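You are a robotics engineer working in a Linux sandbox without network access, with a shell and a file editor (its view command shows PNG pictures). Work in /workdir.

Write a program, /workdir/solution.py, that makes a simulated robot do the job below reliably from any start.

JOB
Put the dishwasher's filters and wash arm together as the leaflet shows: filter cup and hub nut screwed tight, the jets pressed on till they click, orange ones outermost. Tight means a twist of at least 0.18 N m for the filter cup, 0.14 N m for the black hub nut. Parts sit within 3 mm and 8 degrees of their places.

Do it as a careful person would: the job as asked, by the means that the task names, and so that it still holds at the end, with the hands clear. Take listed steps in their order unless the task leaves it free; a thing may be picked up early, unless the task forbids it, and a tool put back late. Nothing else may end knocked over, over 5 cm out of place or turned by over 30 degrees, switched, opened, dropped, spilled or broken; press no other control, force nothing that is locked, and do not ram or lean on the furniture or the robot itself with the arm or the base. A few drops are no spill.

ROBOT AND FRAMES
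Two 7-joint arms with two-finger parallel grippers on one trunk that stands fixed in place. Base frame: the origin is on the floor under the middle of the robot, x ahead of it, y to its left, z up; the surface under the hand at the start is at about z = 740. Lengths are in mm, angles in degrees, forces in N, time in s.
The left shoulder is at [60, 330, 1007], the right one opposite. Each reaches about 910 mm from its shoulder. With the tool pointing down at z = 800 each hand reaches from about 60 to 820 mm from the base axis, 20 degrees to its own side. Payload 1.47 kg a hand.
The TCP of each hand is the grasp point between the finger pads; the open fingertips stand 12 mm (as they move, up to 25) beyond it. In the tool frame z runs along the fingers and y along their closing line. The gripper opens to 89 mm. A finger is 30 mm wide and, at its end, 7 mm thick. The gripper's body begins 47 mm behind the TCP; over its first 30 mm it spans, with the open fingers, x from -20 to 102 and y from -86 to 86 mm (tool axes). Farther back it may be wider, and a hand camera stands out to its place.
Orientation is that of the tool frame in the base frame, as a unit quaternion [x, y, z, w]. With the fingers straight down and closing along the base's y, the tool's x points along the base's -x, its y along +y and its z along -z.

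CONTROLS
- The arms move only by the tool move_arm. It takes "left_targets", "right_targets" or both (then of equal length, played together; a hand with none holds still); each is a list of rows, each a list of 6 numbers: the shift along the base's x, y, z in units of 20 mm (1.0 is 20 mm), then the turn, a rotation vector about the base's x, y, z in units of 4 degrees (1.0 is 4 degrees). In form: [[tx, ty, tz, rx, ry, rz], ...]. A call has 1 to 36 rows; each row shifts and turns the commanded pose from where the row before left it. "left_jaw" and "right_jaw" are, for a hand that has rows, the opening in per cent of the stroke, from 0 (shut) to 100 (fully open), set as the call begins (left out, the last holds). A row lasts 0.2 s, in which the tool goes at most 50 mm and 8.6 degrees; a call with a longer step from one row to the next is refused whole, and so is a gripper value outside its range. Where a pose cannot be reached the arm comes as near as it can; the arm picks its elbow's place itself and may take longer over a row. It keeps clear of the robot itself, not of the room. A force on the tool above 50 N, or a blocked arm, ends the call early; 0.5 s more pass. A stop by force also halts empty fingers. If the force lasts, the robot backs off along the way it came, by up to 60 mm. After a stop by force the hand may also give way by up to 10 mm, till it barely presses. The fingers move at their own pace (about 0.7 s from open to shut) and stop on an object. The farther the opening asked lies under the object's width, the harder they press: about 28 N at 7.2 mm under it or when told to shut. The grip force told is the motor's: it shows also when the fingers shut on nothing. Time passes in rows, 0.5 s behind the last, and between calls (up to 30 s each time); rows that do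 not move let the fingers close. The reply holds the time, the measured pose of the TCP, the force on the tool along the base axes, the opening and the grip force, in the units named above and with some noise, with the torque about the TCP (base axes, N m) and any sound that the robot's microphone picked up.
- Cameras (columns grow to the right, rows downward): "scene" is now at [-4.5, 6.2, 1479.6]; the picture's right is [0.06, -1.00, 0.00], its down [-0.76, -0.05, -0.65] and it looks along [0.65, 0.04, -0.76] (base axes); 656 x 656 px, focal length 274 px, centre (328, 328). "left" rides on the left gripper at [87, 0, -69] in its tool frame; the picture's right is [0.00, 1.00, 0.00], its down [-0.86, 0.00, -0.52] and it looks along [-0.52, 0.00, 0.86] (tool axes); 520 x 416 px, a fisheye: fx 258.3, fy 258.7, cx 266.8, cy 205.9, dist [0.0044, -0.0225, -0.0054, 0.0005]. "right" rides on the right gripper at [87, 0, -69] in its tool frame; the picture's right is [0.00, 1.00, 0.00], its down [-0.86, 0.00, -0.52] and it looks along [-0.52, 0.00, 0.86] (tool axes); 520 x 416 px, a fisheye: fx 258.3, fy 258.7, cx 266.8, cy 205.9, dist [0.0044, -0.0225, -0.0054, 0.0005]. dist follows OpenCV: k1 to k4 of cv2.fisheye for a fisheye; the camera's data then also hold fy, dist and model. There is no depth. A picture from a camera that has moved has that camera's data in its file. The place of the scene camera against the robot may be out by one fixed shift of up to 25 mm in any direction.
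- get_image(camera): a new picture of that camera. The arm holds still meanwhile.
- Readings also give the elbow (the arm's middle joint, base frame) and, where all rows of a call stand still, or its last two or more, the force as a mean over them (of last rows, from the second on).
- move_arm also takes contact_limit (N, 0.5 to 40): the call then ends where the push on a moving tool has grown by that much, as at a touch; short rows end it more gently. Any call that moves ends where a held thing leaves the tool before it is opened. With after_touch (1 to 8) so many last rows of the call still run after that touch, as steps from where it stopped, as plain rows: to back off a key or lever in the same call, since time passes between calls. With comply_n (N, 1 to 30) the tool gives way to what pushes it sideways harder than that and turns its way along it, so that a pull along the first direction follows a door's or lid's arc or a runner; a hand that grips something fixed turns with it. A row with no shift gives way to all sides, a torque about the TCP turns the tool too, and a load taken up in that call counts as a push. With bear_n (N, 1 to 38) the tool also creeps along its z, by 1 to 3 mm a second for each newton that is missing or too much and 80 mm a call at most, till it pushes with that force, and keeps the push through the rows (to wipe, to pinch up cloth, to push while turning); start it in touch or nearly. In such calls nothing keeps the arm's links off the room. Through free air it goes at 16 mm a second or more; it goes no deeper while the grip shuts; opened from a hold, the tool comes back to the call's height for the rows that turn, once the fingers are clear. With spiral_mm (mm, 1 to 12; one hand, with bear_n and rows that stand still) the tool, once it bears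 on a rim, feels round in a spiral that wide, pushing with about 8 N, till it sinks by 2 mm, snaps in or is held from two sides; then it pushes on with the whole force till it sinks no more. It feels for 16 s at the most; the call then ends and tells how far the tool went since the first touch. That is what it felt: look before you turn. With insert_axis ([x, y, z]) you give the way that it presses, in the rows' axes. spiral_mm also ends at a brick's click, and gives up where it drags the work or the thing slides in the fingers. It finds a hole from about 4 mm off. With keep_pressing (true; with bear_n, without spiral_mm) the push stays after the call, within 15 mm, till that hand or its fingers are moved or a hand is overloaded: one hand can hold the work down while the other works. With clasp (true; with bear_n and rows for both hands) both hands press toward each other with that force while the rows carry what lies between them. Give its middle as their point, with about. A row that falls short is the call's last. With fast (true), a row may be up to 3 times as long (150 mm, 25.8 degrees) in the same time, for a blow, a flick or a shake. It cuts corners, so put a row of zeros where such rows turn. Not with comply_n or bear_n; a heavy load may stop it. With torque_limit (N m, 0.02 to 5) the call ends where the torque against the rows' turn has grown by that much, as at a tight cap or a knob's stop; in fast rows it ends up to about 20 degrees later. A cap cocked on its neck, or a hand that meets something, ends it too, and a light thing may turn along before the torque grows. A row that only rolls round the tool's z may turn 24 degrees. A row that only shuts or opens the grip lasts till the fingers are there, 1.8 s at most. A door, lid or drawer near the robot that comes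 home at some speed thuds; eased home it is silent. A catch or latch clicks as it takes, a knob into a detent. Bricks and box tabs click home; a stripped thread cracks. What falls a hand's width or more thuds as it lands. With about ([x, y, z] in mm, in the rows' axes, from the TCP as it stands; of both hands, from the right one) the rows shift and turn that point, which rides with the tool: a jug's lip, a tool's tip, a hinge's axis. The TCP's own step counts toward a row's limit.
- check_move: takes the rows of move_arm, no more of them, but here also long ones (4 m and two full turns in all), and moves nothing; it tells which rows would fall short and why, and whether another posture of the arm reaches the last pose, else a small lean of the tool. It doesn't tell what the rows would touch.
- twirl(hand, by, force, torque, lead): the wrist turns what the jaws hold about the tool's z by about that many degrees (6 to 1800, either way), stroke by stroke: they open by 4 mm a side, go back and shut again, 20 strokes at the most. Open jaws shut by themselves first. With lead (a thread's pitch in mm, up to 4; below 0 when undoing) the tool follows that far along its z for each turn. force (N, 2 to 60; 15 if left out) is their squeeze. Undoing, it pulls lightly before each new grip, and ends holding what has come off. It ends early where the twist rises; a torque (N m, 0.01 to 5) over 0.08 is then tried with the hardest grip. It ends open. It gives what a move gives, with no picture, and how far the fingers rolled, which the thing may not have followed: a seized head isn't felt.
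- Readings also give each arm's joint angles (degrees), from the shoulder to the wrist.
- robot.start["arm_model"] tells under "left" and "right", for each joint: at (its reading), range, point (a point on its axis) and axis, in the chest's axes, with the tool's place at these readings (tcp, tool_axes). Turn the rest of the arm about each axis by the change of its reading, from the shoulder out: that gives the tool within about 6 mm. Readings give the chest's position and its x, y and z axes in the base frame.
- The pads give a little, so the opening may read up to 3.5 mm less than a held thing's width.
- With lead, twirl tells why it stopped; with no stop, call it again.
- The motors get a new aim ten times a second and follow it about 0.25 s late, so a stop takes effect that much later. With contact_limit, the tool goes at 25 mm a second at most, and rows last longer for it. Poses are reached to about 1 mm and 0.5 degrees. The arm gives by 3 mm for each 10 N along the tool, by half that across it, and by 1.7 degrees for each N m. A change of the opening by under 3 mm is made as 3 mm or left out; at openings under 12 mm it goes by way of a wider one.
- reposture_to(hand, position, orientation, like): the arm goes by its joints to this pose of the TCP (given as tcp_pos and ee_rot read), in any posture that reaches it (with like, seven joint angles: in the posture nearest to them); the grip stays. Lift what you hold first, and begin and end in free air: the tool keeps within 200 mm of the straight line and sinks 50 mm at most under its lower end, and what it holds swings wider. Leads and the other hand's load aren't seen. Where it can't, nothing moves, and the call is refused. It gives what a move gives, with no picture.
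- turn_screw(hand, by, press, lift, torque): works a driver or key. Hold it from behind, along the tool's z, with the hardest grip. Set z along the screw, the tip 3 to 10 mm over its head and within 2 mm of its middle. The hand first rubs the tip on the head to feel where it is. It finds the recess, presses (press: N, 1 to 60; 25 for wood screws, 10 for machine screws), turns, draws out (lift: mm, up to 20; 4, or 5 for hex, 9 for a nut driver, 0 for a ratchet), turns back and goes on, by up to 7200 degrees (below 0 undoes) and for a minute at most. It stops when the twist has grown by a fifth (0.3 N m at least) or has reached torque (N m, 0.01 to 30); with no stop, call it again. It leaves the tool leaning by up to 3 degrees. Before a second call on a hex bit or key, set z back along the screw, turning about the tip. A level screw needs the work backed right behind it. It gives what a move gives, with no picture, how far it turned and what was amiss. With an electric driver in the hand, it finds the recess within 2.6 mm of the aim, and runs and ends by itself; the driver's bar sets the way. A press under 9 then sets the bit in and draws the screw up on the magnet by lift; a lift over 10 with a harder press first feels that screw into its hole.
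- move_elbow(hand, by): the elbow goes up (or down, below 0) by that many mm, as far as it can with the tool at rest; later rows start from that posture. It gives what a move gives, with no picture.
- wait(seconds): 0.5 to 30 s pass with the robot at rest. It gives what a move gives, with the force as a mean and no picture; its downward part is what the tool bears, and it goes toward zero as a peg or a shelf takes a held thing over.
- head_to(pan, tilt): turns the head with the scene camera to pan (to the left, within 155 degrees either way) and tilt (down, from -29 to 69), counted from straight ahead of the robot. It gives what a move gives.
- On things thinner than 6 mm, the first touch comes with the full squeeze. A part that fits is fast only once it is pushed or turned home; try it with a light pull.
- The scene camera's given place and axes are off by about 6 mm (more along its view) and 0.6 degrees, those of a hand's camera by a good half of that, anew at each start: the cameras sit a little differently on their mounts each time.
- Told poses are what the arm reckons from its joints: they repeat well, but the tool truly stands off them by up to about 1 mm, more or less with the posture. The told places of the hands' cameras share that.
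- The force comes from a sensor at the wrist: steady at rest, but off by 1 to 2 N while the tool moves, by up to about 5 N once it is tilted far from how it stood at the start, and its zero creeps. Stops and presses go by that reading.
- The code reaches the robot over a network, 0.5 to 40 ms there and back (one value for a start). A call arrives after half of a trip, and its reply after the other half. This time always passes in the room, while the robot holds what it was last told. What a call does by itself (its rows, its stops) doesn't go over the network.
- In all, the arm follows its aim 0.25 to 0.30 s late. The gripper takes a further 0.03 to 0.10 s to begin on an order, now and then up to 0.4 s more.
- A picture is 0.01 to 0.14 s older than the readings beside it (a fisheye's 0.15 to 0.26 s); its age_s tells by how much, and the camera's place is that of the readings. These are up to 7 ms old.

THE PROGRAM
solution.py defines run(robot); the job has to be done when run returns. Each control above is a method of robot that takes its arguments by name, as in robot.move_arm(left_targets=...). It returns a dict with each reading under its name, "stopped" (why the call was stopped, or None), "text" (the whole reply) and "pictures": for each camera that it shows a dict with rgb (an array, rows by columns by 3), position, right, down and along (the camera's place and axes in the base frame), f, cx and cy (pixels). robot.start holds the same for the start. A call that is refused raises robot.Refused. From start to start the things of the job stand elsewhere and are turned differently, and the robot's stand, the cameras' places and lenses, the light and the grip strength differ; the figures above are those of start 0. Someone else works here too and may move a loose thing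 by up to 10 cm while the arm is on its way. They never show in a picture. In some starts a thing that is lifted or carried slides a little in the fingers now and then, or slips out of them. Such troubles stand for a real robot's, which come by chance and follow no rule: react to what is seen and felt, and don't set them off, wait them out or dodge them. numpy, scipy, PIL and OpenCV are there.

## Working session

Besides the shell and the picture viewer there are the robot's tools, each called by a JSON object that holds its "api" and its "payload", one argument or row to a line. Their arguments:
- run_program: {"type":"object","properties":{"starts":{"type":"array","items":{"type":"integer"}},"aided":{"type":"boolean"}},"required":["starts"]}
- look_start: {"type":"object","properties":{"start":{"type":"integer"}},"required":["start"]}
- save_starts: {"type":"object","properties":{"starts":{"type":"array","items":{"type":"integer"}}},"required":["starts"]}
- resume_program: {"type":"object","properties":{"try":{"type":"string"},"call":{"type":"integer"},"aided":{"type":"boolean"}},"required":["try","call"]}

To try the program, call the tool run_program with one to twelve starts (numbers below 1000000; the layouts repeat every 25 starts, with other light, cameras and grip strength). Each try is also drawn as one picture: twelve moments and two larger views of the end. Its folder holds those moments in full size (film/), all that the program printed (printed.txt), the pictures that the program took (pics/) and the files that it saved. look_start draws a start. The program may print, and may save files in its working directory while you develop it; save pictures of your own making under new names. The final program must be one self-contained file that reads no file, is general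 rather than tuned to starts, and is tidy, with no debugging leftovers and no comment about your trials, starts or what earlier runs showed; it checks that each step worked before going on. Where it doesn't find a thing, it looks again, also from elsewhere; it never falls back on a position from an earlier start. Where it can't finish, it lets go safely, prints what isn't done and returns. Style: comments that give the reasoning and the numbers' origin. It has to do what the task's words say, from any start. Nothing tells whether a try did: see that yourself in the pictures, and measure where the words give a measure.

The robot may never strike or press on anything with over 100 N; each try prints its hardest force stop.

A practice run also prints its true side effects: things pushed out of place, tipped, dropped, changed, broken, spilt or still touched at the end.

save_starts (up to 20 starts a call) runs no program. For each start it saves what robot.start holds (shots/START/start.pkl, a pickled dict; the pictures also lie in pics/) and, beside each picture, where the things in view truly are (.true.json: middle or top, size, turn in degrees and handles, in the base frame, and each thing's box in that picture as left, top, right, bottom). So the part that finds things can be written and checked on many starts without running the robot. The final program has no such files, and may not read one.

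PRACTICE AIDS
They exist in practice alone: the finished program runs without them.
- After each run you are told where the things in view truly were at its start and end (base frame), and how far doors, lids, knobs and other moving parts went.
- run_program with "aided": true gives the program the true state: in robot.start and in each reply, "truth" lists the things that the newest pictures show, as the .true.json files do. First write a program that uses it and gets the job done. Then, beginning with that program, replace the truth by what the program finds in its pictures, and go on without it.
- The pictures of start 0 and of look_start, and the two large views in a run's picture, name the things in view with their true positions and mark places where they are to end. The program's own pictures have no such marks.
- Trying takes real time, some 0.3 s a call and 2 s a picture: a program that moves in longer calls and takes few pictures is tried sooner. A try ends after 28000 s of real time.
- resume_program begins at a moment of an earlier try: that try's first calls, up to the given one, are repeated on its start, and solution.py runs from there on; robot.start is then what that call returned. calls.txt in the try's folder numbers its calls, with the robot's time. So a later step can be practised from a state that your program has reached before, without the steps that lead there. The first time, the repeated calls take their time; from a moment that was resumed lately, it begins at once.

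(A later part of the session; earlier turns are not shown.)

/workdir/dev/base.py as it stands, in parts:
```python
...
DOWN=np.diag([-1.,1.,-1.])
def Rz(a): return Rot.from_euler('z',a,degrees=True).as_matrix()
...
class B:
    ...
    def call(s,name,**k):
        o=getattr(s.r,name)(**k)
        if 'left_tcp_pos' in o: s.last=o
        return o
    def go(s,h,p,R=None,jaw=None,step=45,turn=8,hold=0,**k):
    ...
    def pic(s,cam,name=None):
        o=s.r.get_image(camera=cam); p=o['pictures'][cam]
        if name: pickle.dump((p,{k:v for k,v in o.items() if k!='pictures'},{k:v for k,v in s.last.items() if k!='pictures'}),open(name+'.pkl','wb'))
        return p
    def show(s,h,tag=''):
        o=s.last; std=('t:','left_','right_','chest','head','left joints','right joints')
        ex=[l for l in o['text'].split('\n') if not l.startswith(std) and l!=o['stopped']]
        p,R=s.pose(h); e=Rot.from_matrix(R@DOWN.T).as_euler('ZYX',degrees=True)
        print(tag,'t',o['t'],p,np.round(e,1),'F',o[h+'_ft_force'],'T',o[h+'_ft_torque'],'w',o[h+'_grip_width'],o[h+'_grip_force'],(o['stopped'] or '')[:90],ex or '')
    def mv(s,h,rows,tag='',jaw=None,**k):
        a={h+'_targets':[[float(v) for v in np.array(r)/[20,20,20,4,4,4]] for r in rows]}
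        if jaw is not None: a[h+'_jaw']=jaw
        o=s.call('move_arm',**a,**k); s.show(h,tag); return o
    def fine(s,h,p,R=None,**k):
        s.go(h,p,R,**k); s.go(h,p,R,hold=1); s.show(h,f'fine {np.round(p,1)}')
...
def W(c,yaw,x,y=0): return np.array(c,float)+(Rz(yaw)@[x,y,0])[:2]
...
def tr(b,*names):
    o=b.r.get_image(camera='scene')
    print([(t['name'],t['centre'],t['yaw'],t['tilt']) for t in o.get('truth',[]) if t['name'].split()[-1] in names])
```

```bash
cd /workdir; cat dev/view.py dev/geo0.py dev/geofit.py dev/sheet.py lay.py
```

```text
import numpy as np,cv2,pickle,sys
def project(p,P):
    P=np.atleast_2d(P)-p['position']
    x,y,z=P@p['right'],P@p['down'],P@p['along']
    if 'dist' in p:
        r=np.hypot(x,y)+1e-12; th=np.arctan2(r,z); k=p['dist']
        td=th*(1+k[0]*th**2+k[1]*th**4+k[2]*th**6+k[3]*th**8)
        return np.stack([p['cx']+p['f']*td*x/r,p['cy']+p['fy']*td*y/r],1)
    return np.stack([p['cx']+p['f']*x/z,p['cy']+p['f']*y/z],1)
def ortho(p,o,ux,uy,w,h,s):
    u,v=np.meshgrid(np.arange(w)-w/2,np.arange(h)-h/2)
    P=np.array(o)+(u.reshape(-1,1)*np.array(ux)+v.reshape(-1,1)*np.array(uy))*s
    m=project(p,P).reshape(h,w,2).astype('f')
    return cv2.remap(np.ascontiguousarray(p['rgb']),m[...,0],m[...,1],cv2.INTER_CUBIC)
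def save(n,im): cv2.imwrite(n,im[...,::-1])
def load(run,n): return pickle.load(open(f'/workdir/runs/{run}/{n}.pkl','rb'))[0]
def crop(p,P,half=80,z=3,gain=1.3):
    u,v=project(p,P)[0]
    M=np.array([[-1/z,0,u+half],[0,-1/z,v+half]])
    im=cv2.warpAffine(p['rgb'],M,(int(2*half*z),int(2*half*z)),flags=cv2.INTER_CUBIC|cv2.WARP_INVERSE_MAP)
    return np.clip(im*gain,0,255).astype('u1')
def grid(ims,n):
    ims=list(ims)
    while len(ims)%n: ims.append(np.zeros_like(ims[0]))
    return np.vstack([np.hstack(ims[i:i+n]) for i in range(0,len(ims),n)])
import numpy as np, cv2, pickle, sys
from scipy.spatial.transform import Rotation as Rot
from scipy import ndimage
from scipy.optimize import least_squares
sys.path.insert(0,'/workdir/dev')
from view import *
def Rz(a): return Rot.from_euler('z',a,degrees=True).as_matrix()
def circ(x,r,n=40):
    a=np.arange(n)*2*np.pi/n; return np.stack([x+r/np.cos(np.pi/n)*np.cos(a),r/np.cos(np.pi/n)*np.sin(a)],1)
def mirror(q):
    q=np.array(q,float); h=np.vstack([q,q[::-1]*[-1,1]]); return np.vstack([h,-h])
def sub(poly,counts):
    out=[]
    for a,b,c in zip(poly,np.roll(poly,-1,0),counts): out+= [a+(b-a)*k/c for k in range(c)]
    return np.array(out)
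def box(x,a,b): return sub(mirror([(a,b)])+[x,0],[6]*4)
def superell(a,b,n,m=96):
    t=(np.arange(m))*2*np.pi/m; r=(abs(np.cos(t)/a)**n+abs(np.sin(t)/b)**n)**(-1/n); return np.stack([r*np.cos(t),r*np.sin(t)],1)
# each: init params, builder -> list of (poly,z0,z1,kind)
M={
'sump':(dict(a=78,b=60,n=4,h=44,wx=-38,wr=18.5,sx=14,r1=12,h1=74,r2=8,h2=112),lambda g:[(superell(g['a'],g['b'],g['n']),0,g['h'],'s'),(circ(g['wx'],g['wr']),0,g['h'],'h'),(circ(g['sx'],g['r1']),g['h'],g['h1'],'s'),(circ(g['sx'],g['r2']),g['h1'],g['h2'],'s')]),
'screen':(dict(a=70,b=54,c=10,h=2,wx=-38,wr=19.5,sx=14,sr=13.5),lambda g:[(sub(mirror([(g['a'],g['b']-g['c']),(g['a']-g['c'],g['b'])]),[3,30,3,24]*2),0,g['h'],'s'),(circ(g['wx'],g['wr']),0,g['h'],'h'),(circ(g['sx'],g['sr']),0,g['h'],'h'),(box(48,6,18),2,20,'o')]),
'cup':(dict(r=24,h=40,h1=27,rb=17.5,ri=15),lambda g:[(circ(0,g['r']),g['h1'],g['h'],'s'),(circ(0,g['rb']),0,g['h1'],'s'),(circ(0,g['ri']),5,g['h'],'h')]),
'strainer':(dict(r=20,h0=12,h1=15,h=29,rb=14,a=15,b=4),lambda g:[(circ(0,g['r']),g['h0'],g['h1'],'s'),(circ(0,g['rb']),0,g['h0'],'s'),(box(0,g['a'],g['b']),g['h1'],g['h'],'s')]),
'ring':(dict(r=14,h=9,ri=8.5),lambda g:[(circ(0,g['r']),0,g['h'],'s'),(circ(0,g['ri']),0,g['h'],'h')]),
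'arm':(dict(a=139,b0=6,a1=131,b1=12.5,a2=30,b2=19,a3=12,b3=22,h=14,ri=8.5),lambda g:[(sub(mirror([(g['a'],g['b0']),(g['a1'],g['b1']),(g['a2'],g['b2'])]),[3,30,1,30,3,4]*2),0,g['h'],'s2'),(sub(mirror([(g['a2'],g['b2']),(g['a3'],g['b3'])]),[5,6,5,1]*2),0,g['h'],'s'),(circ(0,g['ri']),0,g['h'],'h')]),
'nut':(dict(r=15.5,h=19),lambda g:[(circ(0,g['r']),0,g['h'],'s')]),
'yellow':(dict(r=9,h=15),lambda g:[(circ(0,g['r']),0,g['h'],'s')]),
'orange':(dict(r=11,h=15),lambda g:[(circ(0,g['r']),0,g['h'],'s')]),
}
def normals(poly):
    e=np.roll(poly,-1,0)-poly; n=np.stack([e[:,1],-e[:,0]],1); return n/np.linalg.norm(n,axis=1)[:,None]
def hit(poly,z0,z1,o,d):
    n=normals(poly); N=np.vstack([np.c_[n,np.zeros(len(n))],[[0,0,1],[0,0,-1]]]); off=np.r_[(n*poly).sum(1),z1,-z0]-0.05
    den=d@N.T; num=off-N@o
    t=num/np.where(abs(den)<1e-9,1e-9,den)
    return np.where(den<0,t,-np.inf).max(1),np.where(den>=0,t,np.inf).min(1)
def allpts(S):
    P=[];T=[]
    for poly,z0,z1,k in S:
        m=(poly+np.roll(poly,-1,0))/2; e=np.roll(poly,-1,0)-poly; e/=np.linalg.norm(e,axis=1)[:,None]
        for z in (z1,z0): P.append(np.c_[m,np.full(len(m),z)]);T.append(np.c_[e,0*e[:,0]])
        for f in np.linspace(.15,.85,6): P.append(np.c_[poly,np.full(len(m),z0+f*(z1-z0))]);T.append(np.tile([0,0,1.],(len(m),1)))
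    return np.vstack(P),np.vstack(T)
def select(S,o):
    sel=[];hole=[]
    for poly,z0,z1,k in S:
        n=normals(poly); front=((o[:2]-poly)*n).sum(1)>0; no=front&False
        if k=='h': s=[~no,no]+[no]*6
        elif k=='o': s=[no]*8
        else: s=[~front,front]+[(front!=np.roll(front,1))&(z1-z0>5)]*6
        sel+=s; hole+=[no|(k=='h')]*8
    sel=np.concatenate(sel); hole=np.concatenate(hole); P,T=allpts(S); idx=np.flatnonzero(sel); d=P[idx]-o; ok=np.ones(len(idx),bool)
    for poly,z0,z1,k in S:
        if k=='h': continue
        a,b=hit(poly,z0,z1,o,d); ok&=~((a<b)&((a<.99)|~hole[idx]))
    return idx[ok]
from geo0 import *
import glob,os
run='007_start8'
objs={'sump':('sump',461.4,-1.3,143),'screen':('screen',489,233,-106),'cup':('cup',576,366,0),'strainer':('strainer',655,44,30),'ring':('ring',752,309,0),'arm':('arm',633,-201,-88),'nut':('nut',715,-183,0),'y':('yellow',449,-183,0),'o':('orange',340,-204,0),'o2':('orange',552,-160,0)}
objs['sump']=('sump',469+9.5*.8,-7-9.5*.6,143)
views=[]
for f in sorted(glob.glob(f'/workdir/runs/{run}/[LR]_*.pkl')):
    p,_,last=pickle.load(open(f,'rb')); n=os.path.basename(f)[:-4]; h='left' if n[0]=='L' else 'right'
    nm=n[2:].rstrip('0123456789'); seen={'armend':['arm'],'jet':['y','o','o2'],'nut':['nut','arm'],'arm':['arm','nut']}.get(nm,[nm])
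    R=Rot.from_quat(last[h+'_ee_rot']).as_matrix()
    p['tcp']=np.array(last[h+'_tcp_pos']);p['R']=R
    views.append((n,h,p,seen))
print(np.round([v[2]['R'].T@(v[2]['position']-v[2]['tcp']) for v in views][::3],1))
par={}
for k,(g,_) in M.items():
    for a,v in g.items(): par[k+'.'+a]=float(v)
for k,(t,x,y,w) in objs.items(): par[k+'@x']=x;par[k+'@y']=y;par[k+'@w']=w
for h in('left','right'):
    for i in range(6): par[f'{h}#{i}']=0.
par['table']=740.
par['left#2']=4.
for a in ('f','cx','cy'): par['lens'+a]=0.
keys=list(par); x0=np.array([par[k] for k in keys],float)
LENS=len(sys.argv)>1 and 'l' in sys.argv[1]; USETCP=len(sys.argv)>1 and 't' in sys.argv[1]
def cam(q,h,p):
    C=np.stack([p['right'],p['down'],p['along']],1); c=np.array([q[f'{h}#{i}'] for i in range(6)])
    C2=C@Rot.from_rotvec(c[3:],degrees=True).as_matrix()
    pos=p['tcp']+p['R']@[86.7,0,-69.5] if USETCP else p['position']
    return dict(p,position=pos+C@c[:3],right=C2[:,0],down=C2[:,1],along=C2[:,2],f=p['f']+q['lensf'],fy=p['fy']+q['lensf'],cx=p['cx']+q['lenscx'],cy=p['cy']+q['lenscy'])
def shapes(q): return {k:M[k][1]({a:q[k+'.'+a] for a in M[k][0]}) for k in M}
def world(q,k,P): return P@Rz(q[k+'@w']).T+[q[k+'@x'],q[k+'@y'],q['table']]
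def measure(q,rng):
    S=shapes(q); out=[]
    for n,h,p,seen in views:
        c=cam(q,h,p); im=p['rgb'].astype('f'); Y=im.mean(2,keepdims=True); im=Y+3*(im-Y)
        for k in seen:
            s=S[objs[k][0]]; o=Rz(q[k+'@w']).T@(c['position']-[q[k+'@x'],q[k+'@y'],q['table']])
            idx=select(s,o); P,T=allpts(s); P=P[idx];T=T[idx]
            W=world(q,k,P); u=project(c,W); t=project(c,world(q,k,P+.1*T))-u; t/=np.linalg.norm(t,axis=1)[:,None]; nn=np.stack([t[:,1],-t[:,0]],1)
            ok=(np.hypot(*(u-[267,206]).T)<235)&(u[:,1]>10)&(u[:,1]<350)&~((u[:,1]>245)&(abs(u[:,0]-267)>75))&(np.linalg.norm(W-c['position'],axis=1)<260)
            idx,u,nn,t=idx[ok],u[ok],nn[ok],t[ok]
            if not len(idx): continue
            ss=np.arange(-rng-4,rng+4.01,.5)
            pr=0
            for w in(-1,0,1):
                m=(u[:,None]+ss[None,:,None]*nn[:,None]+w*t[:,None]).astype('f'); pr=pr+cv2.remap(im,m[...,0],m[...,1],cv2.INTER_LINEAR)/3
            g=np.linalg.norm(ndimage.gaussian_filter1d(pr,2.2,axis=1,order=1),axis=2)*2
            j=g[:,8:-8].argmax(1)+8; r=np.arange(len(j)); a,b,d=g[r,j-1],g[r,j],g[r,j+1]
            off=ss[j]+.5*.5*(a-d)/(a-2*b+d-1e-9); good=(b>a)&(b>d)&(b>5)
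            out.append((h,p,k,idx[good],(u+off[:,None]*nn)[good],nn[good],n))
    return out
def resid(x,obs,split=False):
    q=dict(zip(keys,x)); PP={k:allpts(s)[0] for k,s in shapes(q).items()}
    W={k:world(q,k,PP[objs[k][0]]) for k in objs}
    r=[((project(cam(q,h,p),W[k][idx])-uv)*nn).sum(1) for h,p,k,idx,uv,nn,n in obs]
    if split: return r
    return np.concatenate(r)
x=x0.copy()
sig=np.array([1e-3 if (k=='table' or (k.startswith('lens') and not LENS)) else (20 if '#' in k or '@' in k else 3) for k in keys])
for it,rng in enumerate((12,10,8,6,4,3,3,2,2)):
    obs=measure(dict(zip(keys,x)),rng)
    r=resid(x,obs); J=np.stack([(resid(x+np.eye(len(x))[i]*1e-3,obs)-r)/1e-3 for i in range(len(x))],1)
    sg=np.where(['.' in k and it<2 for k in keys],.02,sig); dx=0*x
    for s in (rng/2,rng/4,rng/6,rng/6):
        w=1/(1+((r+J@dx)/max(s,.4))**2)
        H=J.T@(J*w[:,None])+np.diag(1/sg**2); dx=np.linalg.solve(H,-J.T@(w*r)-(x-x0)/sg**2)
    x+=dx; r=resid(x,obs); print(it,len(r),np.median(abs(r)))
q=dict(zip(keys,x))
print(' '.join(f'{k}={v:.2f}' for k,v in q.items()))
pickle.dump(q,open('/tmp/q.pkl','wb'))
print(' '.join(f'{o[6]}:{o[2]}:{np.median(abs(rr)):.2f}' for o,rr in zip(obs,resid(x,obs,True)) if len(rr)))
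ims=[]
S=shapes(q)
for n,h,p,seen in views:
    if n not in 'L_sump2 L_sump12 L_sump14 L_screen1 L_cup1 L_strainer1 L_ring1 R_nut1 R_armend1 R_armend4 R_jet1 R_arm1'.split(): continue
    c=cam(q,h,p); k=seen[0]; half=130 if k in('sump','screen') or n=='R_arm1' else 60; z=240/half
    P0=world(q,k,np.array([[90 if 'end' in n else 0,0,50 if k=='sump' else 15]])); im=crop(c,P0,half,z); u0=project(c,P0)[0]
    s=S[objs[k][0]]; o=Rz(q[k+'@w']).T@(c['position']-[q[k+'@x'],q[k+'@y'],q['table']])
    for u in project(c,world(q,k,allpts(s)[0][select(s,o)])): cv2.circle(im,tuple(np.round((u0+half-u)*z).astype(int).tolist()),1,(255,0,255),-1)
    ims.append(im)
save('/tmp/a.png',grid(ims,4))
import sys; sys.path.insert(0,'/workdir/dev')
from view import *
import glob
run=glob.glob(f'/workdir/runs/{sys.argv[1]}*')[0].split('/')[-1]
ims=[]
for n in sys.argv[2:]:
    im=load(run,n)['rgb']
    if im.shape[0]==416: im=im[::-1,::-1]
    else: im=cv2.resize(im[170:430,170:495],(520,416),interpolation=cv2.INTER_CUBIC)
    im=np.clip(im*1.35,0,255).astype('u1'); cv2.putText(im,n,(5,410),0,.6,(255,255,0),1); ims.append(im)
save('/tmp/a.png',grid(ims,3))
import json,glob,pickle
for s in range(25):
    d={}
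    for c in ['scene','left','right']:
        for t in json.load(open(f'shots/{s}/pics/000_{c}.true.json'))['things']:
            d[(t['name'],tuple(t['centre']))]=t
    st=pickle.load(open(f'shots/{s}/start.pkl','rb'))
    print(s,st['left_tcp_pos'],st['right_tcp_pos'],st['head pan, tilt'],round(st['pictures']['scene']['f']),st['pictures']['left']['f'],st['pictures']['right']['f'])
    print('   ',' | '.join(f"{t['name'].split()[-1] if 'jet' not in t['name'] else t['name'][0]+'j'} {t['centre'][0]:.0f},{t['centre'][1]:.0f},{t['centre'][2]:.0f} {t['yaw']:.0f} {'x'.join(str(int(v)) for v in t['size'])}" for k,t in sorted(d.items())))
```

View /workdir/start0/pics/000_scene.png

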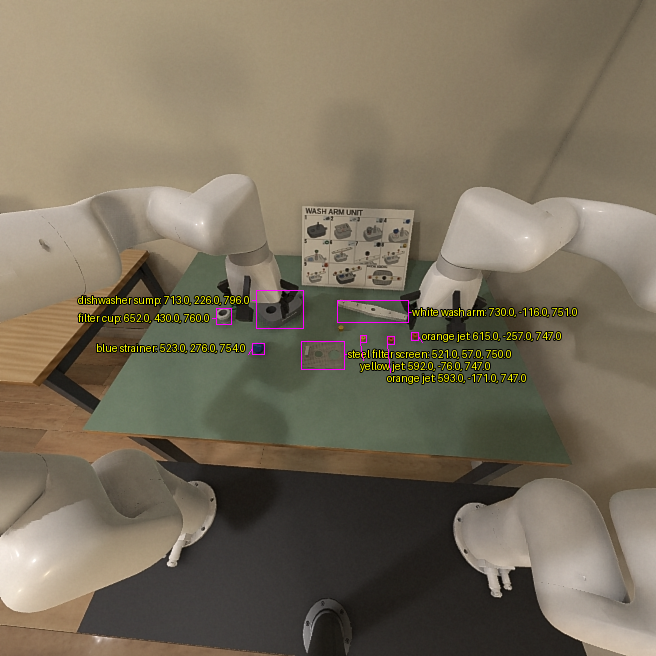

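```bash
cd /workdir; python lay.py; tail -30 runs/013_start8/printed.txt | cut -c1-250
```

```text
0 [425.3, 182.1, 1041.4] [416.4, -202.8, 1034.8] [3.7, 49.4] 274 258.3 258.3
    nut 715,-399,749 3 32x32x19 | strainer 523,276,754 -102 40x40x29 | sump 713,226,796 -43 179x120x112 | cup 652,430,760 -138 48x48x40 | ring 718,418,744 93 28x27x9 | oj 593,-171,747 -9 22x22x15 | oj 615,-257,747 164 22x22x15 | screen 521,57,750 90 140x108x20 | arm 730,-116,751 75 278x44x23 | yj 592,-76,747 127 18x18x15 | yj 633,2,747 -44 18x18x15
1 [365.7, 139.4, 1079.5] [434.2, -159.6, 1020.0] [7.4, 51.1] 329 258.3 258.3
    nut 437,-195,749 -50 32x32x19 | strainer 745,298,754 -147 40x40x29 | sump 656,77,796 16 179x120x112 | cup 673,520,760 -100 48x48x40 | ring 709,397,744 89 28x27x9 | oj 493,242,747 -74 22x22x15 | oj 510,-43,747 88 22x22x15 | screen 568,389,750 138 140x108x20 | arm 704,-190,751 -95 278x44x23 | yj 432,153,747 89 18x18x15 | yj 620,223,747 -97 18x18x15
2 [431.1, 167.9, 997.0] [388.1, -251.7, 1104.6] [3.5, 53.1] 295 258.3 258.3
    nut 356,-166,749 27 32x32x19 | strainer 610,207,754 43 40x40x29 | sump 623,63,796 -1 179x120x112 | cup 518,457,760 -3 48x48x40 | ring 704,336,744 78 28x27x9 | oj 458,-168,747 117 22x22x15 | oj 553,-46,747 22 22x22x15 | screen 477,232,750 34 140x108x20 | arm 584,-304,751 -34 278x44x23 | yj 499,66,747 171 18x18x15 | yj 663,-87,747 -83 18x18x15
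3 [430.6, 170.5, 1074.2] [408.1, -217.9, 1090.4] [-2.0, 50.1] 253 258.3 258.3
    nut 596,-157,749 170 32x32x19 | strainer 706,478,754 -127 40x40x29 | sump 713,-43,796 -78 179x120x112 | cup 586,429,760 -157 48x48x40 | ring 525,118,744 -4 28x27x9 | oj 417,-62,747 -123 22x22x15 | oj 504,-223,747 56 22x22x15 | screen 595,235,750 110 140x108x20 | arm 849,-327,751 -50 278x44x23 | yj 551,-358,747 136 18x18x15 | yj 672,115,747 -54 18x18x15
4 [435.8, 155.1, 1018.7] [464.1, -263.7, 1020.8] [10.2, 59.4] 321 258.3 258.3
    nut 613,-245,749 134 32x32x19 | strainer 484,431,754 -26 40x40x29 | sump 580,18,796 105 179x120x112 | cup 694,479,760 60 48x48x40 | ring 752,101,744 -91 28x27x9 | oj 489,-153,747 98 22x22x15 | oj 696,137,747 77 22x22x15 | screen 721,312,750 94 140x108x20 | arm 820,-283,751 105 278x44x23 | yj 621,208,747 60 18x18x15 | yj 719,-209,747 -32 18x18x15
5 [380.0, 570.8, 1068.8] [423.3, -187.2, 1061.9] [-6.6, 55.9] 259 258.3 258.3
    nut 543,-129,749 31 32x32x19 | strainer 549,225,754 180 40x40x29 | sump 413,62,796 163 179x120x112 | cup 756,153,760 -20 48x48x40 | ring 651,278,744 177 28x27x9 | oj 514,-300,747 -5 22x22x15 | oj 568,-361,747 17 22x22x15 | screen 717,3,750 -164 140x108x20 | arm 745,-275,751 -53 278x44x23 | yj 562,-37,747 89 18x18x15 | yj 629,-101,747 -94 18x18x15
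6 [445.8, 124.3, 1042.4] [453.9, -305.1, 1010.5] [0.2, 50.8] 248 258.3 258.3
    nut 720,-337,749 -153 32x32x19 | strainer 424,252,754 2 40x40x29 | sump 561,-137,796 -87 179x120x112 | cup 591,376,760 137 48x48x40 | ring 721,301,744 -4 28x27x9 | oj 464,-169,747 -178 22x22x15 | oj 531,40,747 -3 22x22x15 | screen 752,161,750 -36 140x108x20 | arm 776,-156,751 -77 278x44x23 | yj 536,81,747 75 18x18x15 | yj 672,-255,747 -44 18x18x15
7 [431.6, 167.9, 1074.1] [468.2, -274.8, 996.0] [3.6, 52.7] 249 258.3 258.3
    nut 480,-224,749 93 32x32x19 | strainer 426,401,754 172 40x40x29 | sump 659,1,796 4 179x120x112 | cup 632,426,760 17 48x48x40 | ring 674,334,744 24 28x27x9 | oj 483,-53,747 1 22x22x15 | oj 501,79,747 -90 22x22x15 | screen 523,218,750 -151 140x108x20 | arm 688,-319,751 109 278x44x23 | yj 430,-327,747 106 18x18x15 | yj 433,-35,747 -113 18x18x15
8 [388.3, 54.1, 1056.7] [401.1, -231.3, 1081.6] [2.7, 54.2] 251 258.3 258.3
    nut 715,-183,749 -39 32x32x19 | strainer 655,44,754 30 40x40x29 | sump 469,-7,796 143 179x120x112 | cup 576,366,760 111 48x48x40 | ring 752,309,744 -174 28x27x9 | oj 340,-204,747 9 22x22x15 | oj 552,-160,747 130 22x22x15 | screen 489,233,750 -106 140x108x20 | arm 633,-201,751 -88 278x44x23 | yj 449,-183,747 86 18x18x15 | yj 550,-320,747 55 18x18x15
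9 [460.5, 225.7, 996.2] [378.0, -105.1, 1072.3] [1.4, 52.3] 309 258.3 258.3
    nut 568,87,749 16 32x32x19 | strainer 479,304,754 161 40x40x29 | sump 742,103,796 -31 179x120x112 | cup 502,160,760 77 48x48x40 | ring 567,357,744 76 28x27x9 | oj 489,-98,747 177 22x22x15 | oj 778,-166,747 32 22x22x15 | screen 754,354,750 157 140x108x20 | arm 682,-202,751 80 278x44x23 | yj 567,34,747 50 18x18x15 | yj 588,-73,747 -121 18x18x15
10 [432.6, 164.2, 1037.8] [420.2, -194.8, 1032.0] [6.4, 51.5] 250 258.3 258.3
    nut 421,18,749 37 32x32x19 | strainer 706,277,754 -18 40x40x29 | sump 535,136,796 -165 179x120x112 | cup 716,146,760 115 48x48x40 | ring 615,452,744 153 28x27x9 | oj 441,-123,747 -49 22x22x15 | oj 573,-309,747 146 22x22x15 | screen 453,320,750 150 140x108x20 | arm 717,-195,751 91 278x44x23 | yj 638,-67,747 154 18x18x15 | yj 657,-114,747 -71 18x18x15
11 [354.0, 602.1, 1032.2] [373.6, -121.0, 1069.2] [4.5, 50.9] 247 258.3 258.3
    nut 498,-79,749 -151 32x32x19 | strainer 808,424,754 -3 40x40x29 | sump 685,61,796 34 179x120x112 | cup 765,222,760 50 48x48x40 | ring 527,390,744 27 28x27x9 | oj 523,74,747 1 22x22x15 | oj 578,-257,747 -73 22x22x15 | screen 630,327,750 84 140x108x20 | arm 694,-341,751 -107 278x44x23 | yj 452,85,747 135 18x18x15 | yj 537,129,747 178 18x18x15
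12 [351.5, 172.8, 1102.3] [433.2, -164.6, 1038.1] [0.9, 54.3] 280 258.3 258.3
    nut 666,-57,749 106 32x32x19 | strainer 594,200,754 -107 40x40x29 | sump 441,73,796 49 179x120x112 | cup 569,451,760 89 48x48x40 | ring 709,162,744 128 28x27x9 | oj 482,-108,747 -85 22x22x15 | oj 553,-145,747 5 22x22x15 | screen 390,340,750 -165 140x108x20 | arm 665,-324,751 74 278x44x23 | yj 618,111,747 -42 18x18x15 | yj 699,0,747 -159 18x18x15
13 [321.5, 633.3, 1019.7] [441.1, -139.0, 1027.9] [10.4, 43.3] 324 258.3 258.3
    nut 528,-204,749 -179 32x32x19 | strainer 735,347,754 37 40x40x29 | sump 477,221,796 -98 179x120x112 | cup 602,492,760 -140 48x48x40 | ring 762,422,744 -119 28x27x9 | oj 454,-101,747 -77 22x22x15 | oj 675,81,747 94 22x22x15 | screen 779,524,750 172 140x108x20 | arm 727,-154,751 -72 278x44x23 | yj 616,122,747 -89 18x18x15 | yj 629,-58,747 106 18x18x15
14 [388.2, 50.5, 1059.4] [400.9, -231.7, 1034.6] [-1.3, 52.6] 262 258.3 258.3
    nut 464,-379,749 65 32x32x19 | strainer 698,375,754 71 40x40x29 | sump 454,-38,796 5 179x120x112 | cup 715,143,760 -109 48x48x40 | ring 726,66,744 -53 28x27x9 | oj 470,-330,747 80 22x22x15 | oj 564,-452,747 127 22x22x15 | screen 470,248,750 -90 140x108x20 | arm 700,-184,751 -104 278x44x23 | yj 577,-74,747 171 18x18x15 | yj 613,-239,747 -25 18x18x15
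15 [374.9, 113.1, 1097.5] [402.7, -228.0, 1037.6] [4.7, 52.1] 278 258.3 258.3
    nut 736,-13,749 -155 32x32x19 | strainer 599,224,754 108 40x40x29 | sump 489,-16,796 -134 179x120x112 | cup 792,159,760 -82 48x48x40 | ring 534,396,744 101 28x27x9 | oj 655,-106,747 -21 22x22x15 | oj 679,95,747 174 22x22x15 | screen 785,450,750 -148 140x108x20 | arm 774,-252,751 95 278x44x23 | yj 555,-216,747 -59 18x18x15 | yj 669,-182,747 -175 18x18x15
16 [418.3, 196.8, 1063.0] [447.2, -119.5, 1019.4] [10.4, 51.8] 261 258.3 258.3
    nut 405,-105,749 -48 32x32x19 | strainer 674,570,754 -129 40x40x29 | sump 604,93,796 -168 179x120x112 | cup 676,457,760 -101 48x48x40 | ring 675,315,744 -135 28x27x9 | oj 712,-124,747 -160 22x22x15 | oj 726,246,747 -90 22x22x15 | screen 510,355,750 -27 140x108x20 | arm 786,-220,751 -94 278x44x23 | yj 591,-96,747 -104 18x18x15 | yj 656,-226,747 -120 18x18x15
17 [396.5, 546.9, 1096.5] [496.7, -304.0, 1006.2] [0.8, 45.3] 315 258.3 258.3
    nut 582,-432,749 -131 32x32x19 | strainer 430,387,754 1 40x40x29 | sump 672,-28,796 -92 179x120x112 | cup 712,159,760 -80 48x48x40 | ring 479,-36,744 -80 28x27x9 | oj 524,-86,747 -58 22x22x15 | oj 638,-210,747 -102 22x22x15 | screen 503,151,750 147 140x108x20 | arm 716,-303,751 85 278x44x23 | yj 470,-154,747 -35 18x18x15 | yj 773,55,747 1 18x18x15
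18 [502.5, 58.8, 1027.1] [394.3, -242.1, 1093.9] [1.7, 50.6] 294 258.3 258.3
    nut 521,-170,749 70 32x32x19 | strainer 402,190,754 26 40x40x29 | sump 527,8,796 -81 179x120x112 | cup 590,396,760 -152 48x48x40 | ring 702,28,744 16 28x27x9 | leaflet 905,58,873 -88 420x193x265 | oj 687,82,747 97 22x22x15 | oj 706,-406,747 103 22x22x15 | screen 561,229,750 -76 140x108x20 | arm 689,-208,751 -90 278x44x23 | yj 507,-306,747 69 18x18x15 | yj 751,-288,747 130 18x18x15
19 [477.7, 221.2, 1002.3] [438.2, -148.7, 1014.0] [5.6, 55.8] 261 258.3 258.3
    nut 492,-200,749 -113 32x32x19 | strainer 602,362,754 -9 40x40x29 | sump 672,175,796 6 179x120x112 | cup 422,211,760 112 48x48x40 | ring 538,325,744 -172 28x27x9 | oj 595,-142,747 34 22x22x15 | oj 614,-21,747 -158 22x22x15 | screen 425,65,750 88 140x108x20 | arm 728,-144,751 -109 278x44x23 | yj 486,-129,747 78 18x18x15 | yj 574,-266,747 11 18x18x15
20 [416.7, 201.2, 1051.0] [381.2, -90.1, 1060.1] [10.9, 49.5] 267 258.3 258.3
    nut 700,-8,749 122 32x32x19 | strainer 414,427,754 165 40x40x29 | sump 697,155,796 168 179x120x112 | cup 488,351,760 -80 48x48x40 | ring 709,340,744 -94 28x27x9 | oj 513,221,747 -2 22x22x15 | oj 655,47,747 25 22x22x15 | screen 464,26,750 -91 140x108x20 | arm 745,-225,751 -89 278x44x23 | yj 552,-216,747 180 18x18x15 | yj 733,283,747 87 18x18x15
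21 [449.7, 110.1, 1036.3] [449.1, -324.9, 1052.4] [0.9, 59.2] 323 258.3 258.3
    nut 712,-38,749 11 32x32x19 | strainer 656,270,754 -72 40x40x29 | sump 369,-138,796 -142 179x120x112 | cup 755,168,760 56 48x48x40 | ring 524,84,744 -43 28x27x9 | oj 634,1,747 79 22x22x15 | oj 818,-233,747 -12 22x22x15 | screen 483,371,750 -174 140x108x20 | arm 582,-316,751 70 278x44x23 | yj 482,-269,747 -144 18x18x15 | yj 588,185,747 51 18x18x15
22 [481.6, 98.0, 1073.2] [431.0, -307.6, 1006.7] [4.6, 51.6] 297 258.3 258.3
    nut 478,-261,749 -122 32x32x19 | strainer 438,323,754 174 40x40x29 | sump 626,-8,796 -94 179x120x112 | cup 576,233,760 124 48x48x40 | ring 742,24,744 146 28x27x9 | oj 579,-229,747 101 22x22x15 | oj 740,-72,747 -55 22x22x15 | screen 444,-51,750 158 140x108x20 | arm 716,-358,751 -86 278x44x23 | yj 411,-203,747 122 18x18x15 | yj 565,129,747 -130 18x18x15
23 [452.4, 99.6, 1012.8] [356.8, -295.0, 1100.0] [-1.5, 53.7] 286 258.3 258.3
    nut 613,-143,749 158 32x32x19 | strainer 616,107,754 -72 40x40x29 | sump 577,-31,796 -5 179x120x112 | cup 688,318,760 22 48x48x40 | ring 721,41,744 34 28x27x9 | oj 434,92,747 -32 22x22x15 | oj 477,-347,747 68 22x22x15 | screen 462,226,750 57 140x108x20 | arm 714,-233,751 -91 278x44x23 | yj 342,-122,747 -68 18x18x15 | yj 510,-151,747 73 18x18x15
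24 [369.8, 128.6, 1086.3] [572.7, -306.8, 1003.3] [2.6, 54.3] 304 258.3 258.3
    nut 432,-1,749 -106 32x32x19 | strainer 475,116,754 -74 40x40x29 | sump 606,13,796 -94 179x120x112 | cup 570,203,760 93 48x48x40 | ring 710,413,744 -6 28x27x9 | oj 705,-172,747 -61 22x22x15 | oj 734,-9,747 -95 22x22x15 | screen 420,378,750 -124 140x108x20 | arm 588,-352,751 123 278x44x23 | yj 610,-118,747 -67 18x18x15 | yj 663,156,747 96 18x18x15
turn5.4 t 295.6 [467.1  -4.6 871.4] [-55.   -0.2   0.2] F [-0.9, -1.1, 4.7] T [-0.04, 0.09, 0.03] w 31.7 28.1  
turn5.5 t 296.8 [467.   -4.6 871.3] [-69.9  -0.1   0.1] F [-0.6, -0.4, 2.6] T [-0.04, 0.06, 0.02] w 31.7 28.1  
turn5.6 t 297.9 [467.1  -4.6 871.2] [-84.8  -0.2   0.1] F [-1.3, -1.1, 5.0] T [0.01, 0.06, 0.03] w 31.7 28.3  
turn5.7 t 299.1 [467.1  -4.6 871.2] [-100.1   -0.2    0. ] F [-0.6, 0.0, 3.2] T [-0.02, 0.02, 0.02] w 31.7 27.9  
turn5.8 t 300.3 [467.2  -4.6 871.1] [-115.1   -0.3   -0. ] F [-1.2, -1.1, 5.3] T [0.0, 0.03, 0.02] w 31.7 28.0  
turn5.9 t 301.5 [467.2  -4.6 871. ] [-129.9   -0.2    0.2] F [-1.2, -0.9, 5.4] T [-0.03, 0.07, 0.02] w 31.7 27.1  
turn5.10 t 302.7 [467.2  -4.7 870.9] [-144.8   -0.3    0. ] F [-1.4, -0.9, 5.2] T [-0.02, 0.04, 0.03] w 31.7 27.3  
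turn5.11 t 303.9 [467.2  -4.7 870.8] [-160.1   -0.2    0.1] F [-0.8, -0.8, 5.4] T [-0.03, 0.07, 0.02] w 31.7 27.9  
open t 305.2 [467.2  -4.8 870.8] [-160.1   -0.2    0.1] F [-0.1, -0.1, 0.0] T [0.02, -0.01, -0.01] w 42.5 0.1  
back t 307.4 [467.9  -4.8 870.4] [20.  -0.2  0.2] F [0.0, 0.1, 0.0] T [-0.02, 0.0, -0.01] w 42.5 0.1  
shut t 308.4 [467.6  -4.5 870.4] [20.  -0.2  0.2] F [0.1, 1.6, 0.3] T [0.0, 0.04, 0.01] w 31.7 27.8  
[('dishwasher sump', [470.0, -6.0, 796.0], 143.0, 0), ('white wash arm', [467.0, -4.0, 834.0], -37.0, 0), ('black hub nut', [467.0, -4.0, 854.0], -14.0, 0)]
[('dishwasher sump', [470.0, -6.0, 796.0], 143.0, 0), ('white wash arm', [467.0, -4.0, 834.0], -37.0, 0), ('black hub nut', [467.0, -4.0, 854.0], -14.0, 0)]
fine0 t 309.3 [467.6  -4.4 870.4] [19.5 -0.3  0.2] F [-2.4, -2.7, 9.4] T [-0.04, 0.08, 0.02] w 31.7 27.5  
fine1 t 310.0 [467.6  -4.4 870.3] [18.8 -0.2  0.3] F [-2.7, -3.6, 11.7] T [-0.07, 0.08, 0.03] w 31.7 27.7  
fine2 t 310.8 [467.6  -4.4 870.3] [18.1 -0.3  0.3] F [-2.5, -3.5, 11.6] T [-0.06, 0.1, 0.02] w 31.7 28.2  
fine3 t 311.6 [467.6  -4.4 870.3] [17.5 -0.3  0.2] F [-2.3, -3.0, 11.9] T [-0.12, 0.1, 0.02] w 31.7 27.9  
fine4 t 312.4 [467.6  -4.4 870.3] [16.6 -0.3  0.2] F [-2.8, -3.7, 13.5] T [-0.14, 0.11, 0.02] w 31.7 27.5  
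fine5 t 313.2 [467.6  -4.4 870.3] [16.  -0.4  0.2] F [-2.4, -3.1, 11.8] T [-0.09, 0.06, 0.02] w 31.7 27.7  
fine6 t 313.9 [467.6  -4.4 870.3] [15.4 -0.4  0.1] F [-2.1, -3.1, 11.8] T [-0.08, 0.11, 0.02] w 31.7 27.9  
fine7 t 314.7 [467.6  -4.4 870.3] [14.5 -0.2  0.1] F [-2.4, -3.4, 11.6] T [-0.07, 0.06, 0.0] w 31.7 28.1  
fine8 t 315.5 [467.6  -4.4 870.3] [14.  -0.4  0.1] F [-2.8, -3.9, 13.4] T [-0.11, 0.09, 0.02] w 31.7 28.1  
fine9 t 316.3 [467.6  -4.4 870.3] [13.  -0.2  0.1] F [-2.3, -3.1, 11.5] T [-0.09, 0.09, 0.03] w 31.7 27.0  
fine10 t 317.1 [467.6  -4.4 870.3] [12.5 -0.4  0.1] F [-2.4, -3.1, 11.7] T [-0.1, 0.09, 0.02] w 31.7 27.8  
fine11 t 317.9 [467.7  -4.4 870.3] [11.7 -0.4  0.1] F [-2.5, -3.3, 11.6] T [-0.09, 0.07, 0.03] w 31.7 28.0  
fine12 t 318.6 [467.7  -4.4 870.3] [11.1 -0.4  0.1] F [-2.7, -4.3, 13.2] T [-0.08, 0.14, 0.02] w 31.7 27.8  
fine13 t 319.4 [467.7  -4.4 870.3] [10.3 -0.4  0.1] F [-2.3, -3.7, 11.7] T [-0.07, 0.12, 0.02] w 31.7 28.1  
open t 320.4 [467.8  -4.7 864.3] [10.3  0.1  0.1] F [0.1, 0.0, -0.1] T [0.0, 0.01, -0.01] w 42.5 0.1  
up t 321.6 [466.9  -5.2 954.3] [10.2 -0.1  0.2] F [0.1, 0.0, -0.3] T [0.0, 0.01, 0.0] w 42.5 0.0  
[('dishwasher sump', [470.0, -6.0, 796.0], 143.0, 0), ('white wash arm', [467.0, -4.0, 834.0], -37.0, 0), ('black hub nut', [467.0, -4.0, 854.0], -24.0, 0)]
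```

```bash
cd /workdir; cat dev/base.py > solution.py; cat >> solution.py <<'E'
def run(robot):
    b=B(robot); h='right'
    b.show(h)
    t=(467.2,-4.5)
    b.go(h,(*t,900),Rz(20)@DOWN,jaw=48)
    b.fine(h,(*t,871)); b.mv(h,[Z],'shut',jaw=0)
    for k in range(4):
        o=b.call('twirl',hand=h,by=720,force=20,torque=0.2,lead=2.5); b.show(h,'twirl'); print(o['text']); tr(b,'sump','arm','nut')
        if o['stopped']: break
    b.mv(h,[Z],'open',jaw=48); b.mv(h,[[0,0,30,0,0,0]]*3,'up'); b.pic(h,'n2'); tr(b,'sump','arm','nut')
E
```

```text
(no output)
```

{"api": "resume_program", "payload": {
  "try": "013_start8",
  "call": 280,
  "aided": true
}}

```text
start 8: the program ran to its end; ended at 410 s after 12 calls; force stops 0; side effects: none; picture: runs/014_start8/film.png
truly, at the start (base frame, mm): dishwasher sump middle [469.0, -7.0, 796.0], turned 143.0 degrees; steel filter screen middle [489.0, 233.0, 750.0], turned -106.0 degrees; blue strainer middle [655.0, 44.0, 754.0], turned 30.0 degrees; green bearing ring middle [752.0, 309.0, 744.0], turned -174.0 degrees; white wash arm middle [633.0, -201.0, 751.0], turned -88.0 degrees; filter cup middle [576.0, 366.0, 760.0], turned 111.0 degrees; black hub nut middle [715.0, -183.0, 749.0], turned -39.0 degrees; yellow jet middle [550.0, -320.0, 747.0], turned 55.0 degrees; yellow jet middle [449.0, -183.0, 747.0], turned 86.0 degrees; orange jet middle [340.0, -204.0, 747.0], turned 9.0 degrees; orange jet middle [552.0, -160.0, 747.0], turned 130.0 degrees
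truly, at the end (base frame, mm): dishwasher sump middle [469.0, -6.0, 796.0], turned 143.0 degrees; steel filter screen middle [478.0, -12.0, 790.0], turned 143.0 degrees; blue strainer middle [508.0, -34.0, 794.0], turned 144.0 degrees; green bearing ring middle [466.0, -4.0, 818.0], turned -126.0 degrees; white wash arm middle [467.0, -4.0, 834.0], turned -37.0 degrees; filter cup middle [508.0, -35.0, 774.0], turned -130.0 degrees; black hub nut middle [467.0, -4.0, 848.0], turned -7.0 degrees; yellow jet middle [449.0, -183.0, 747.0], turned 86.0 degrees; orange jet middle [340.0, -204.0, 747.0], turned 9.0 degrees; orange jet middle [552.0, -160.0, 747.0], turned 130.0 degrees; leaflet middle [865.0, 46.0, 873.0], turned -90.0 degrees
rque: [0.03, 0.03, 0.0]
left_grip_width: 40.1
left_grip_force: 0.1
left_joint angles: [-11.1, -26.3, -8.0, 136.6, -3.8, 69.6, -144.1]
left_elbow: [-23.0, 321.0, 1293.0]
right_tcp_pos: [467.2, -4.4, 866.8]
right_ee_rot: [0.985, 0.17, 0.001, -0.001]
right_ft_force: [0.1, -0.1, -0.1]
right_mean force: [0.21, 0.1, -0.17]
right_ft_torque: [0.01, 0.02, -0.01]
right_grip_width: 47.5
right_grip_force: 0.0
right_joint angles: [155.9, -43.6, -105.0, 110.5, -47.3, 64.9, 50.5]
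right_elbow: [274.1, -370.1, 1209.9]
chest position: [-0.0, -0.1, 1007.0]
chest axes: [[1.0, 0.0, 0.0], [0.0, 1.0, 0.0], [0.0, 0.0, 1.0]]
head pan, tilt: [2.7, 54.2]
fingers rolled: 720.0
strokes: 5
[('dishwasher sump', [470.0, -6.0, 796.0], 143.0, 0), ('white wash arm', [467.0, -4.0, 834.0], -37.0, 0), ('black hub nut', [467.0, -4.0, 850.0], -25.0, 0)]
twirl t 407.6 [467.1  -3.9 865.1] [-91.1   0.6  -0.4] F [0.1, -0.2, -0.1] T [0.04, 0.0, 0.0] w 48.0 0.2 the twist at the wrist rose to the torque asked for ['fingers rolled: 326.0', 'strokes: 5', 'stopped: the twist at the wrist rose to the torque asked for']
t: 407.6
left_tcp_pos: [380.8, 449.6, 998.9]
left_ee_rot: [-0.446, 0.895, 0.0, 0.0]
left_ft_force: [0.2, 0.2, -0.5]
left_mean force: [0.08, 0.14, -0.47]
left_ft_torque: [-0.04, 0.02, 0.0]
left_grip_width: 40.1
left_grip_force: 0.2
left_joint angles: [-11.0, -26.4, -8.0, 136.6, -3.8, 69.6, -144.1]
left_elbow: [-23.0, 321.0, 1293.0]
right_tcp_pos: [467.1, -3.9, 865.1]
right_ee_rot: [0.714, 0.7, 0.001, -0.006]
right_ft_force: [0.1, -0.2, -0.1]
right_mean force: [0.07, -0.05, -0.15]
right_ft_torque: [0.04, 0.0, 0.0]
right_grip_width: 48.0
right_grip_force: 0.2
right_joint angles: [153.2, -55.6, -96.7, 109.2, -57.9, 73.4, -13.2]
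right_elbow: [302.0, -394.1, 1166.9]
chest position: [-0.0, -0.1, 1007.0]
chest axes: [[1.0, 0.0, 0.0], [0.0, 1.0, 0.0], [0.0, 0.0, 1.0]]
head pan, tilt: [2.7, 54.2]
fingers rolled: 326.0
strokes: 5
stopped: the twist at the wrist rose to the torque asked for
[('dishwasher sump', [469.0, -6.0, 796.0], 143.0, 0), ('white wash arm', [467.0, -4.0, 834.0], -37.0, 0), ('black hub nut', [467.0, -4.0, 848.0], -7.0, 0)]
open t 408.5 [467.1  -3.9 865.1] [-91.1   0.6  -0.4] F [0.1, -0.1, -0.2] T [0.02, 0.01, 0.0] w 42.7 0.0  
up t 409.6 [467.1  -4.8 955.7] [-91.1   0.7  -0.4] F [0.2, 0.0, -0.1] T [-0.01, 0.02, 0.0] w 42.7 0.1  
[('dishwasher sump', [469.0, -6.0, 796.0], 143.0, 0), ('white wash arm', [467.0, -4.0, 834.0], -37.0, 0), ('black hub nut', [467.0, -4.0, 848.0], -7.0, 0)]
```

```bash
cd /workdir; tail -3 runs/014_start8/calls.txt; cat dev/base.py > solution.py; cat >> solution.py <<'E'
def run(robot):
    b=B(robot); h='right'
    c=(466.8,-4.2)
    for name,t,x,off in [('y',(449.2,-183.3),62.4,(0,0)),('y',(550,-320),-62.4,(1.5,0)),('o',(552,-160),115.5,(0,0)),('o',(340,-204),-115.5,(0,1.0))]:
        b.go(h,(*t,900),Rz(-37)@DOWN,jaw=45)
        b.fine(h,(*t,768)); b.mv(h,[Z],'shut',jaw=0)
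        b.go(h,(*t,900),hold=2); b.show(h); b.pic(h,f'j{x}_0')
        t=W(c,-37,x)+off
        b.go(h,(*t,900))
        b.fine(h,(*t,878)); b.pic(h,f'j{x}_1')
        b.mv(h,[[0,0,-1,0,0,0]]*20,'down',contact_limit=3); b.pic(h,f'j{x}_2')
        for i in range(22):
            o=b.mv(h,[[0,0,-1,0,0,0],Z,Z],f'push{i}')
            if o[h+'_ft_force'][2]>30 or 'click' in o['text']: print(o['text'].split('\n')[-3:],[k for k in o]); break
        tr(b,'sump','arm','jet')
        b.mv(h,[Z],'open',jaw=45); b.mv(h,[[0,0,30,0,0,0]]*2,'up'); b.pic(h,f'j{x}_3'); tr(b,'sump','arm','jet')
E
```

```text
290 409.6 s move_arm
291 409.7 s get_image
292 409.7 s get_image
```

{"api": "resume_program", "payload": {
  "try": "014_start8",
  "call": 290,
  "aided": true
}}

```text
start 8: the program ran to its end; ended at 583 s after 156 calls; force stops 0; side effects: none; picture: runs/015_start8/film.png
truly, at the start (base frame, mm): dishwasher sump middle [469.0, -7.0, 796.0], turned 143.0 degrees; steel filter screen middle [489.0, 233.0, 750.0], turned -106.0 degrees; blue strainer middle [655.0, 44.0, 754.0], turned 30.0 degrees; green bearing ring middle [752.0, 309.0, 744.0], turned -174.0 degrees; white wash arm middle [633.0, -201.0, 751.0], turned -88.0 degrees; filter cup middle [576.0, 366.0, 760.0], turned 111.0 degrees; black hub nut middle [715.0, -183.0, 749.0], turned -39.0 degrees; yellow jet middle [550.0, -320.0, 747.0], turned 55.0 degrees; yellow jet middle [449.0, -183.0, 747.0], turned 86.0 degrees; orange jet middle [340.0, -204.0, 747.0], turned 9.0 degrees; orange jet middle [552.0, -160.0, 747.0], turned 130.0 degrees
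truly, at the end (base frame, mm): dishwasher sump middle [469.0, -6.0, 796.0], turned 143.0 degrees; steel filter screen middle [478.0, -12.0, 790.0], turned 143.0 degrees; white wash arm middle [467.0, -4.0, 835.0], turned -33.0 degrees; filter cup middle [508.0, -35.0, 774.0], turned -129.0 degrees; black hub nut middle [467.0, -4.0, 848.0], turned -7.0 degrees; yellow jet middle [444.0, 92.0, 749.0], turned 69.0 degrees; yellow jet middle [519.0, -38.0, 844.0], turned 86.0 degrees; orange jet middle [409.0, 83.0, 751.0], turned 125.0 degrees; orange jet middle [564.0, -67.0, 847.0], turned 131.0 degrees
561.8 [375.7  67.6 863.9] [-37.   -0.3   0.1] F [1.2, -1.1, 11.4] T [-0.07, -0.02, 0.0] w 22.1 28.1  
push7 t 563.0 [375.4  68.1 863.7] [-37.   -0.3   0.1] F [0.8, -1.0, 12.3] T [-0.07, -0.02, 0.0] w 22.1 28.5  
push8 t 564.2 [375.4  68.  863.6] [-37.   -0.3   0.1] F [0.8, -0.6, 12.7] T [-0.07, -0.01, 0.0] w 22.1 27.9  
push9 t 565.4 [374.9  68.8 863.1] [-36.8  -0.2   0.1] F [-0.2, -0.5, 14.2] T [-0.04, 0.05, -0.01] w 22.1 28.2  
push10 t 566.6 [374.7  69.5 862.5] [-36.8  -0.2   0.2] F [-0.2, 0.3, 14.3] T [-0.05, 0.04, -0.01] w 22.1 27.9  
push11 t 567.7 [374.4  69.8 862.2] [-36.8  -0.1   0.1] F [-0.7, 0.6, 15.1] T [-0.05, 0.08, -0.01] w 22.1 27.9  
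push12 t 568.9 [373.9  70.3 861.4] [-36.9  -0.    0.3] F [-1.2, 1.2, 16.3] T [-0.07, 0.1, -0.01] w 22.1 28.5  
push13 t 570.1 [373.9  70.5 861.1] [-36.8  -0.    0.4] F [-2.0, 1.3, 17.0] T [-0.03, 0.08, -0.02] w 22.1 28.1  
push14 t 571.3 [373.6  71.2 860.6] [-36.8   0.1   0.3] F [-2.5, 1.7, 17.6] T [-0.02, 0.11, -0.02] w 22.1 28.2  
push15 t 572.5 [372.9  71.2 859.9] [-36.8   0.    0.5] F [-2.6, 2.2, 17.7] T [-0.02, 0.13, -0.03] w 22.1 28.1  
push16 t 573.6 [372.6  71.9 859.1] [-36.7   0.1   0.4] F [-3.6, 2.6, 19.1] T [-0.01, 0.15, -0.03] w 22.1 28.2  
push17 t 574.8 [372.2  71.9 858.6] [-36.7   0.3   0.4] F [-3.9, 3.1, 19.5] T [0.02, 0.16, -0.03] w 22.1 28.1  
push18 t 576.0 [371.7  72.5 858.1] [-36.7   0.3   0.4] F [-4.5, 3.2, 20.2] T [0.02, 0.22, -0.04] w 22.1 28.3  
push19 t 577.2 [371.5  73.2 857.2] [-36.7   0.4   0.5] F [-5.1, 3.6, 20.5] T [0.03, 0.23, -0.04] w 22.1 27.9  
push20 t 578.4 [371.   73.2 856.8] [-36.6   0.4   0.4] F [-5.2, 4.0, 20.8] T [0.07, 0.24, -0.04] w 22.1 28.6  
push21 t 579.6 [370.8  73.2 856.5] [-36.6   0.5   0.4] F [-5.9, 4.1, 21.5] T [0.05, 0.24, -0.05] w 22.1 28.0  
[('dishwasher sump', [465.0, -3.0, 800.0], 143.0, 5), ('white wash arm', [460.0, 2.0, 839.0], -36.0, 10), ('yellow jet', [413.0, 42.0, 846.0], 63.0, 12), ('orange jet', [370.0, 74.0, 837.0], 9.0, 2)]
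open t 581.7 [373.3  72.6 859.9] [-37.    0.3   0.1] F [0.1, 0.0, -0.2] T [0.0, 0.0, -0.01] w 40.1 0.0  
up t 582.7 [375.1  66.5 903. ] [-37.1  -0.   -0.1] F [-0.2, -0.4, -0.2] T [0.06, -0.05, -0.01] w 40.1 0.0  ['heard: thud']
[('dishwasher sump', [469.0, -6.0, 796.0], 143.0, 0), ('white wash arm', [467.0, -4.0, 835.0], -33.0, 1), ('yellow jet', [444.0, 92.0, 749.0], 69.0, 87), ('yellow jet', [519.0, -38.0, 844.0], 86.0, 1), ('orange jet', [410.0, 83.0, 751.0], 133.0, 91), ('orange jet', [564.0, -67.0, 847.0], 131.0, 5)]
```

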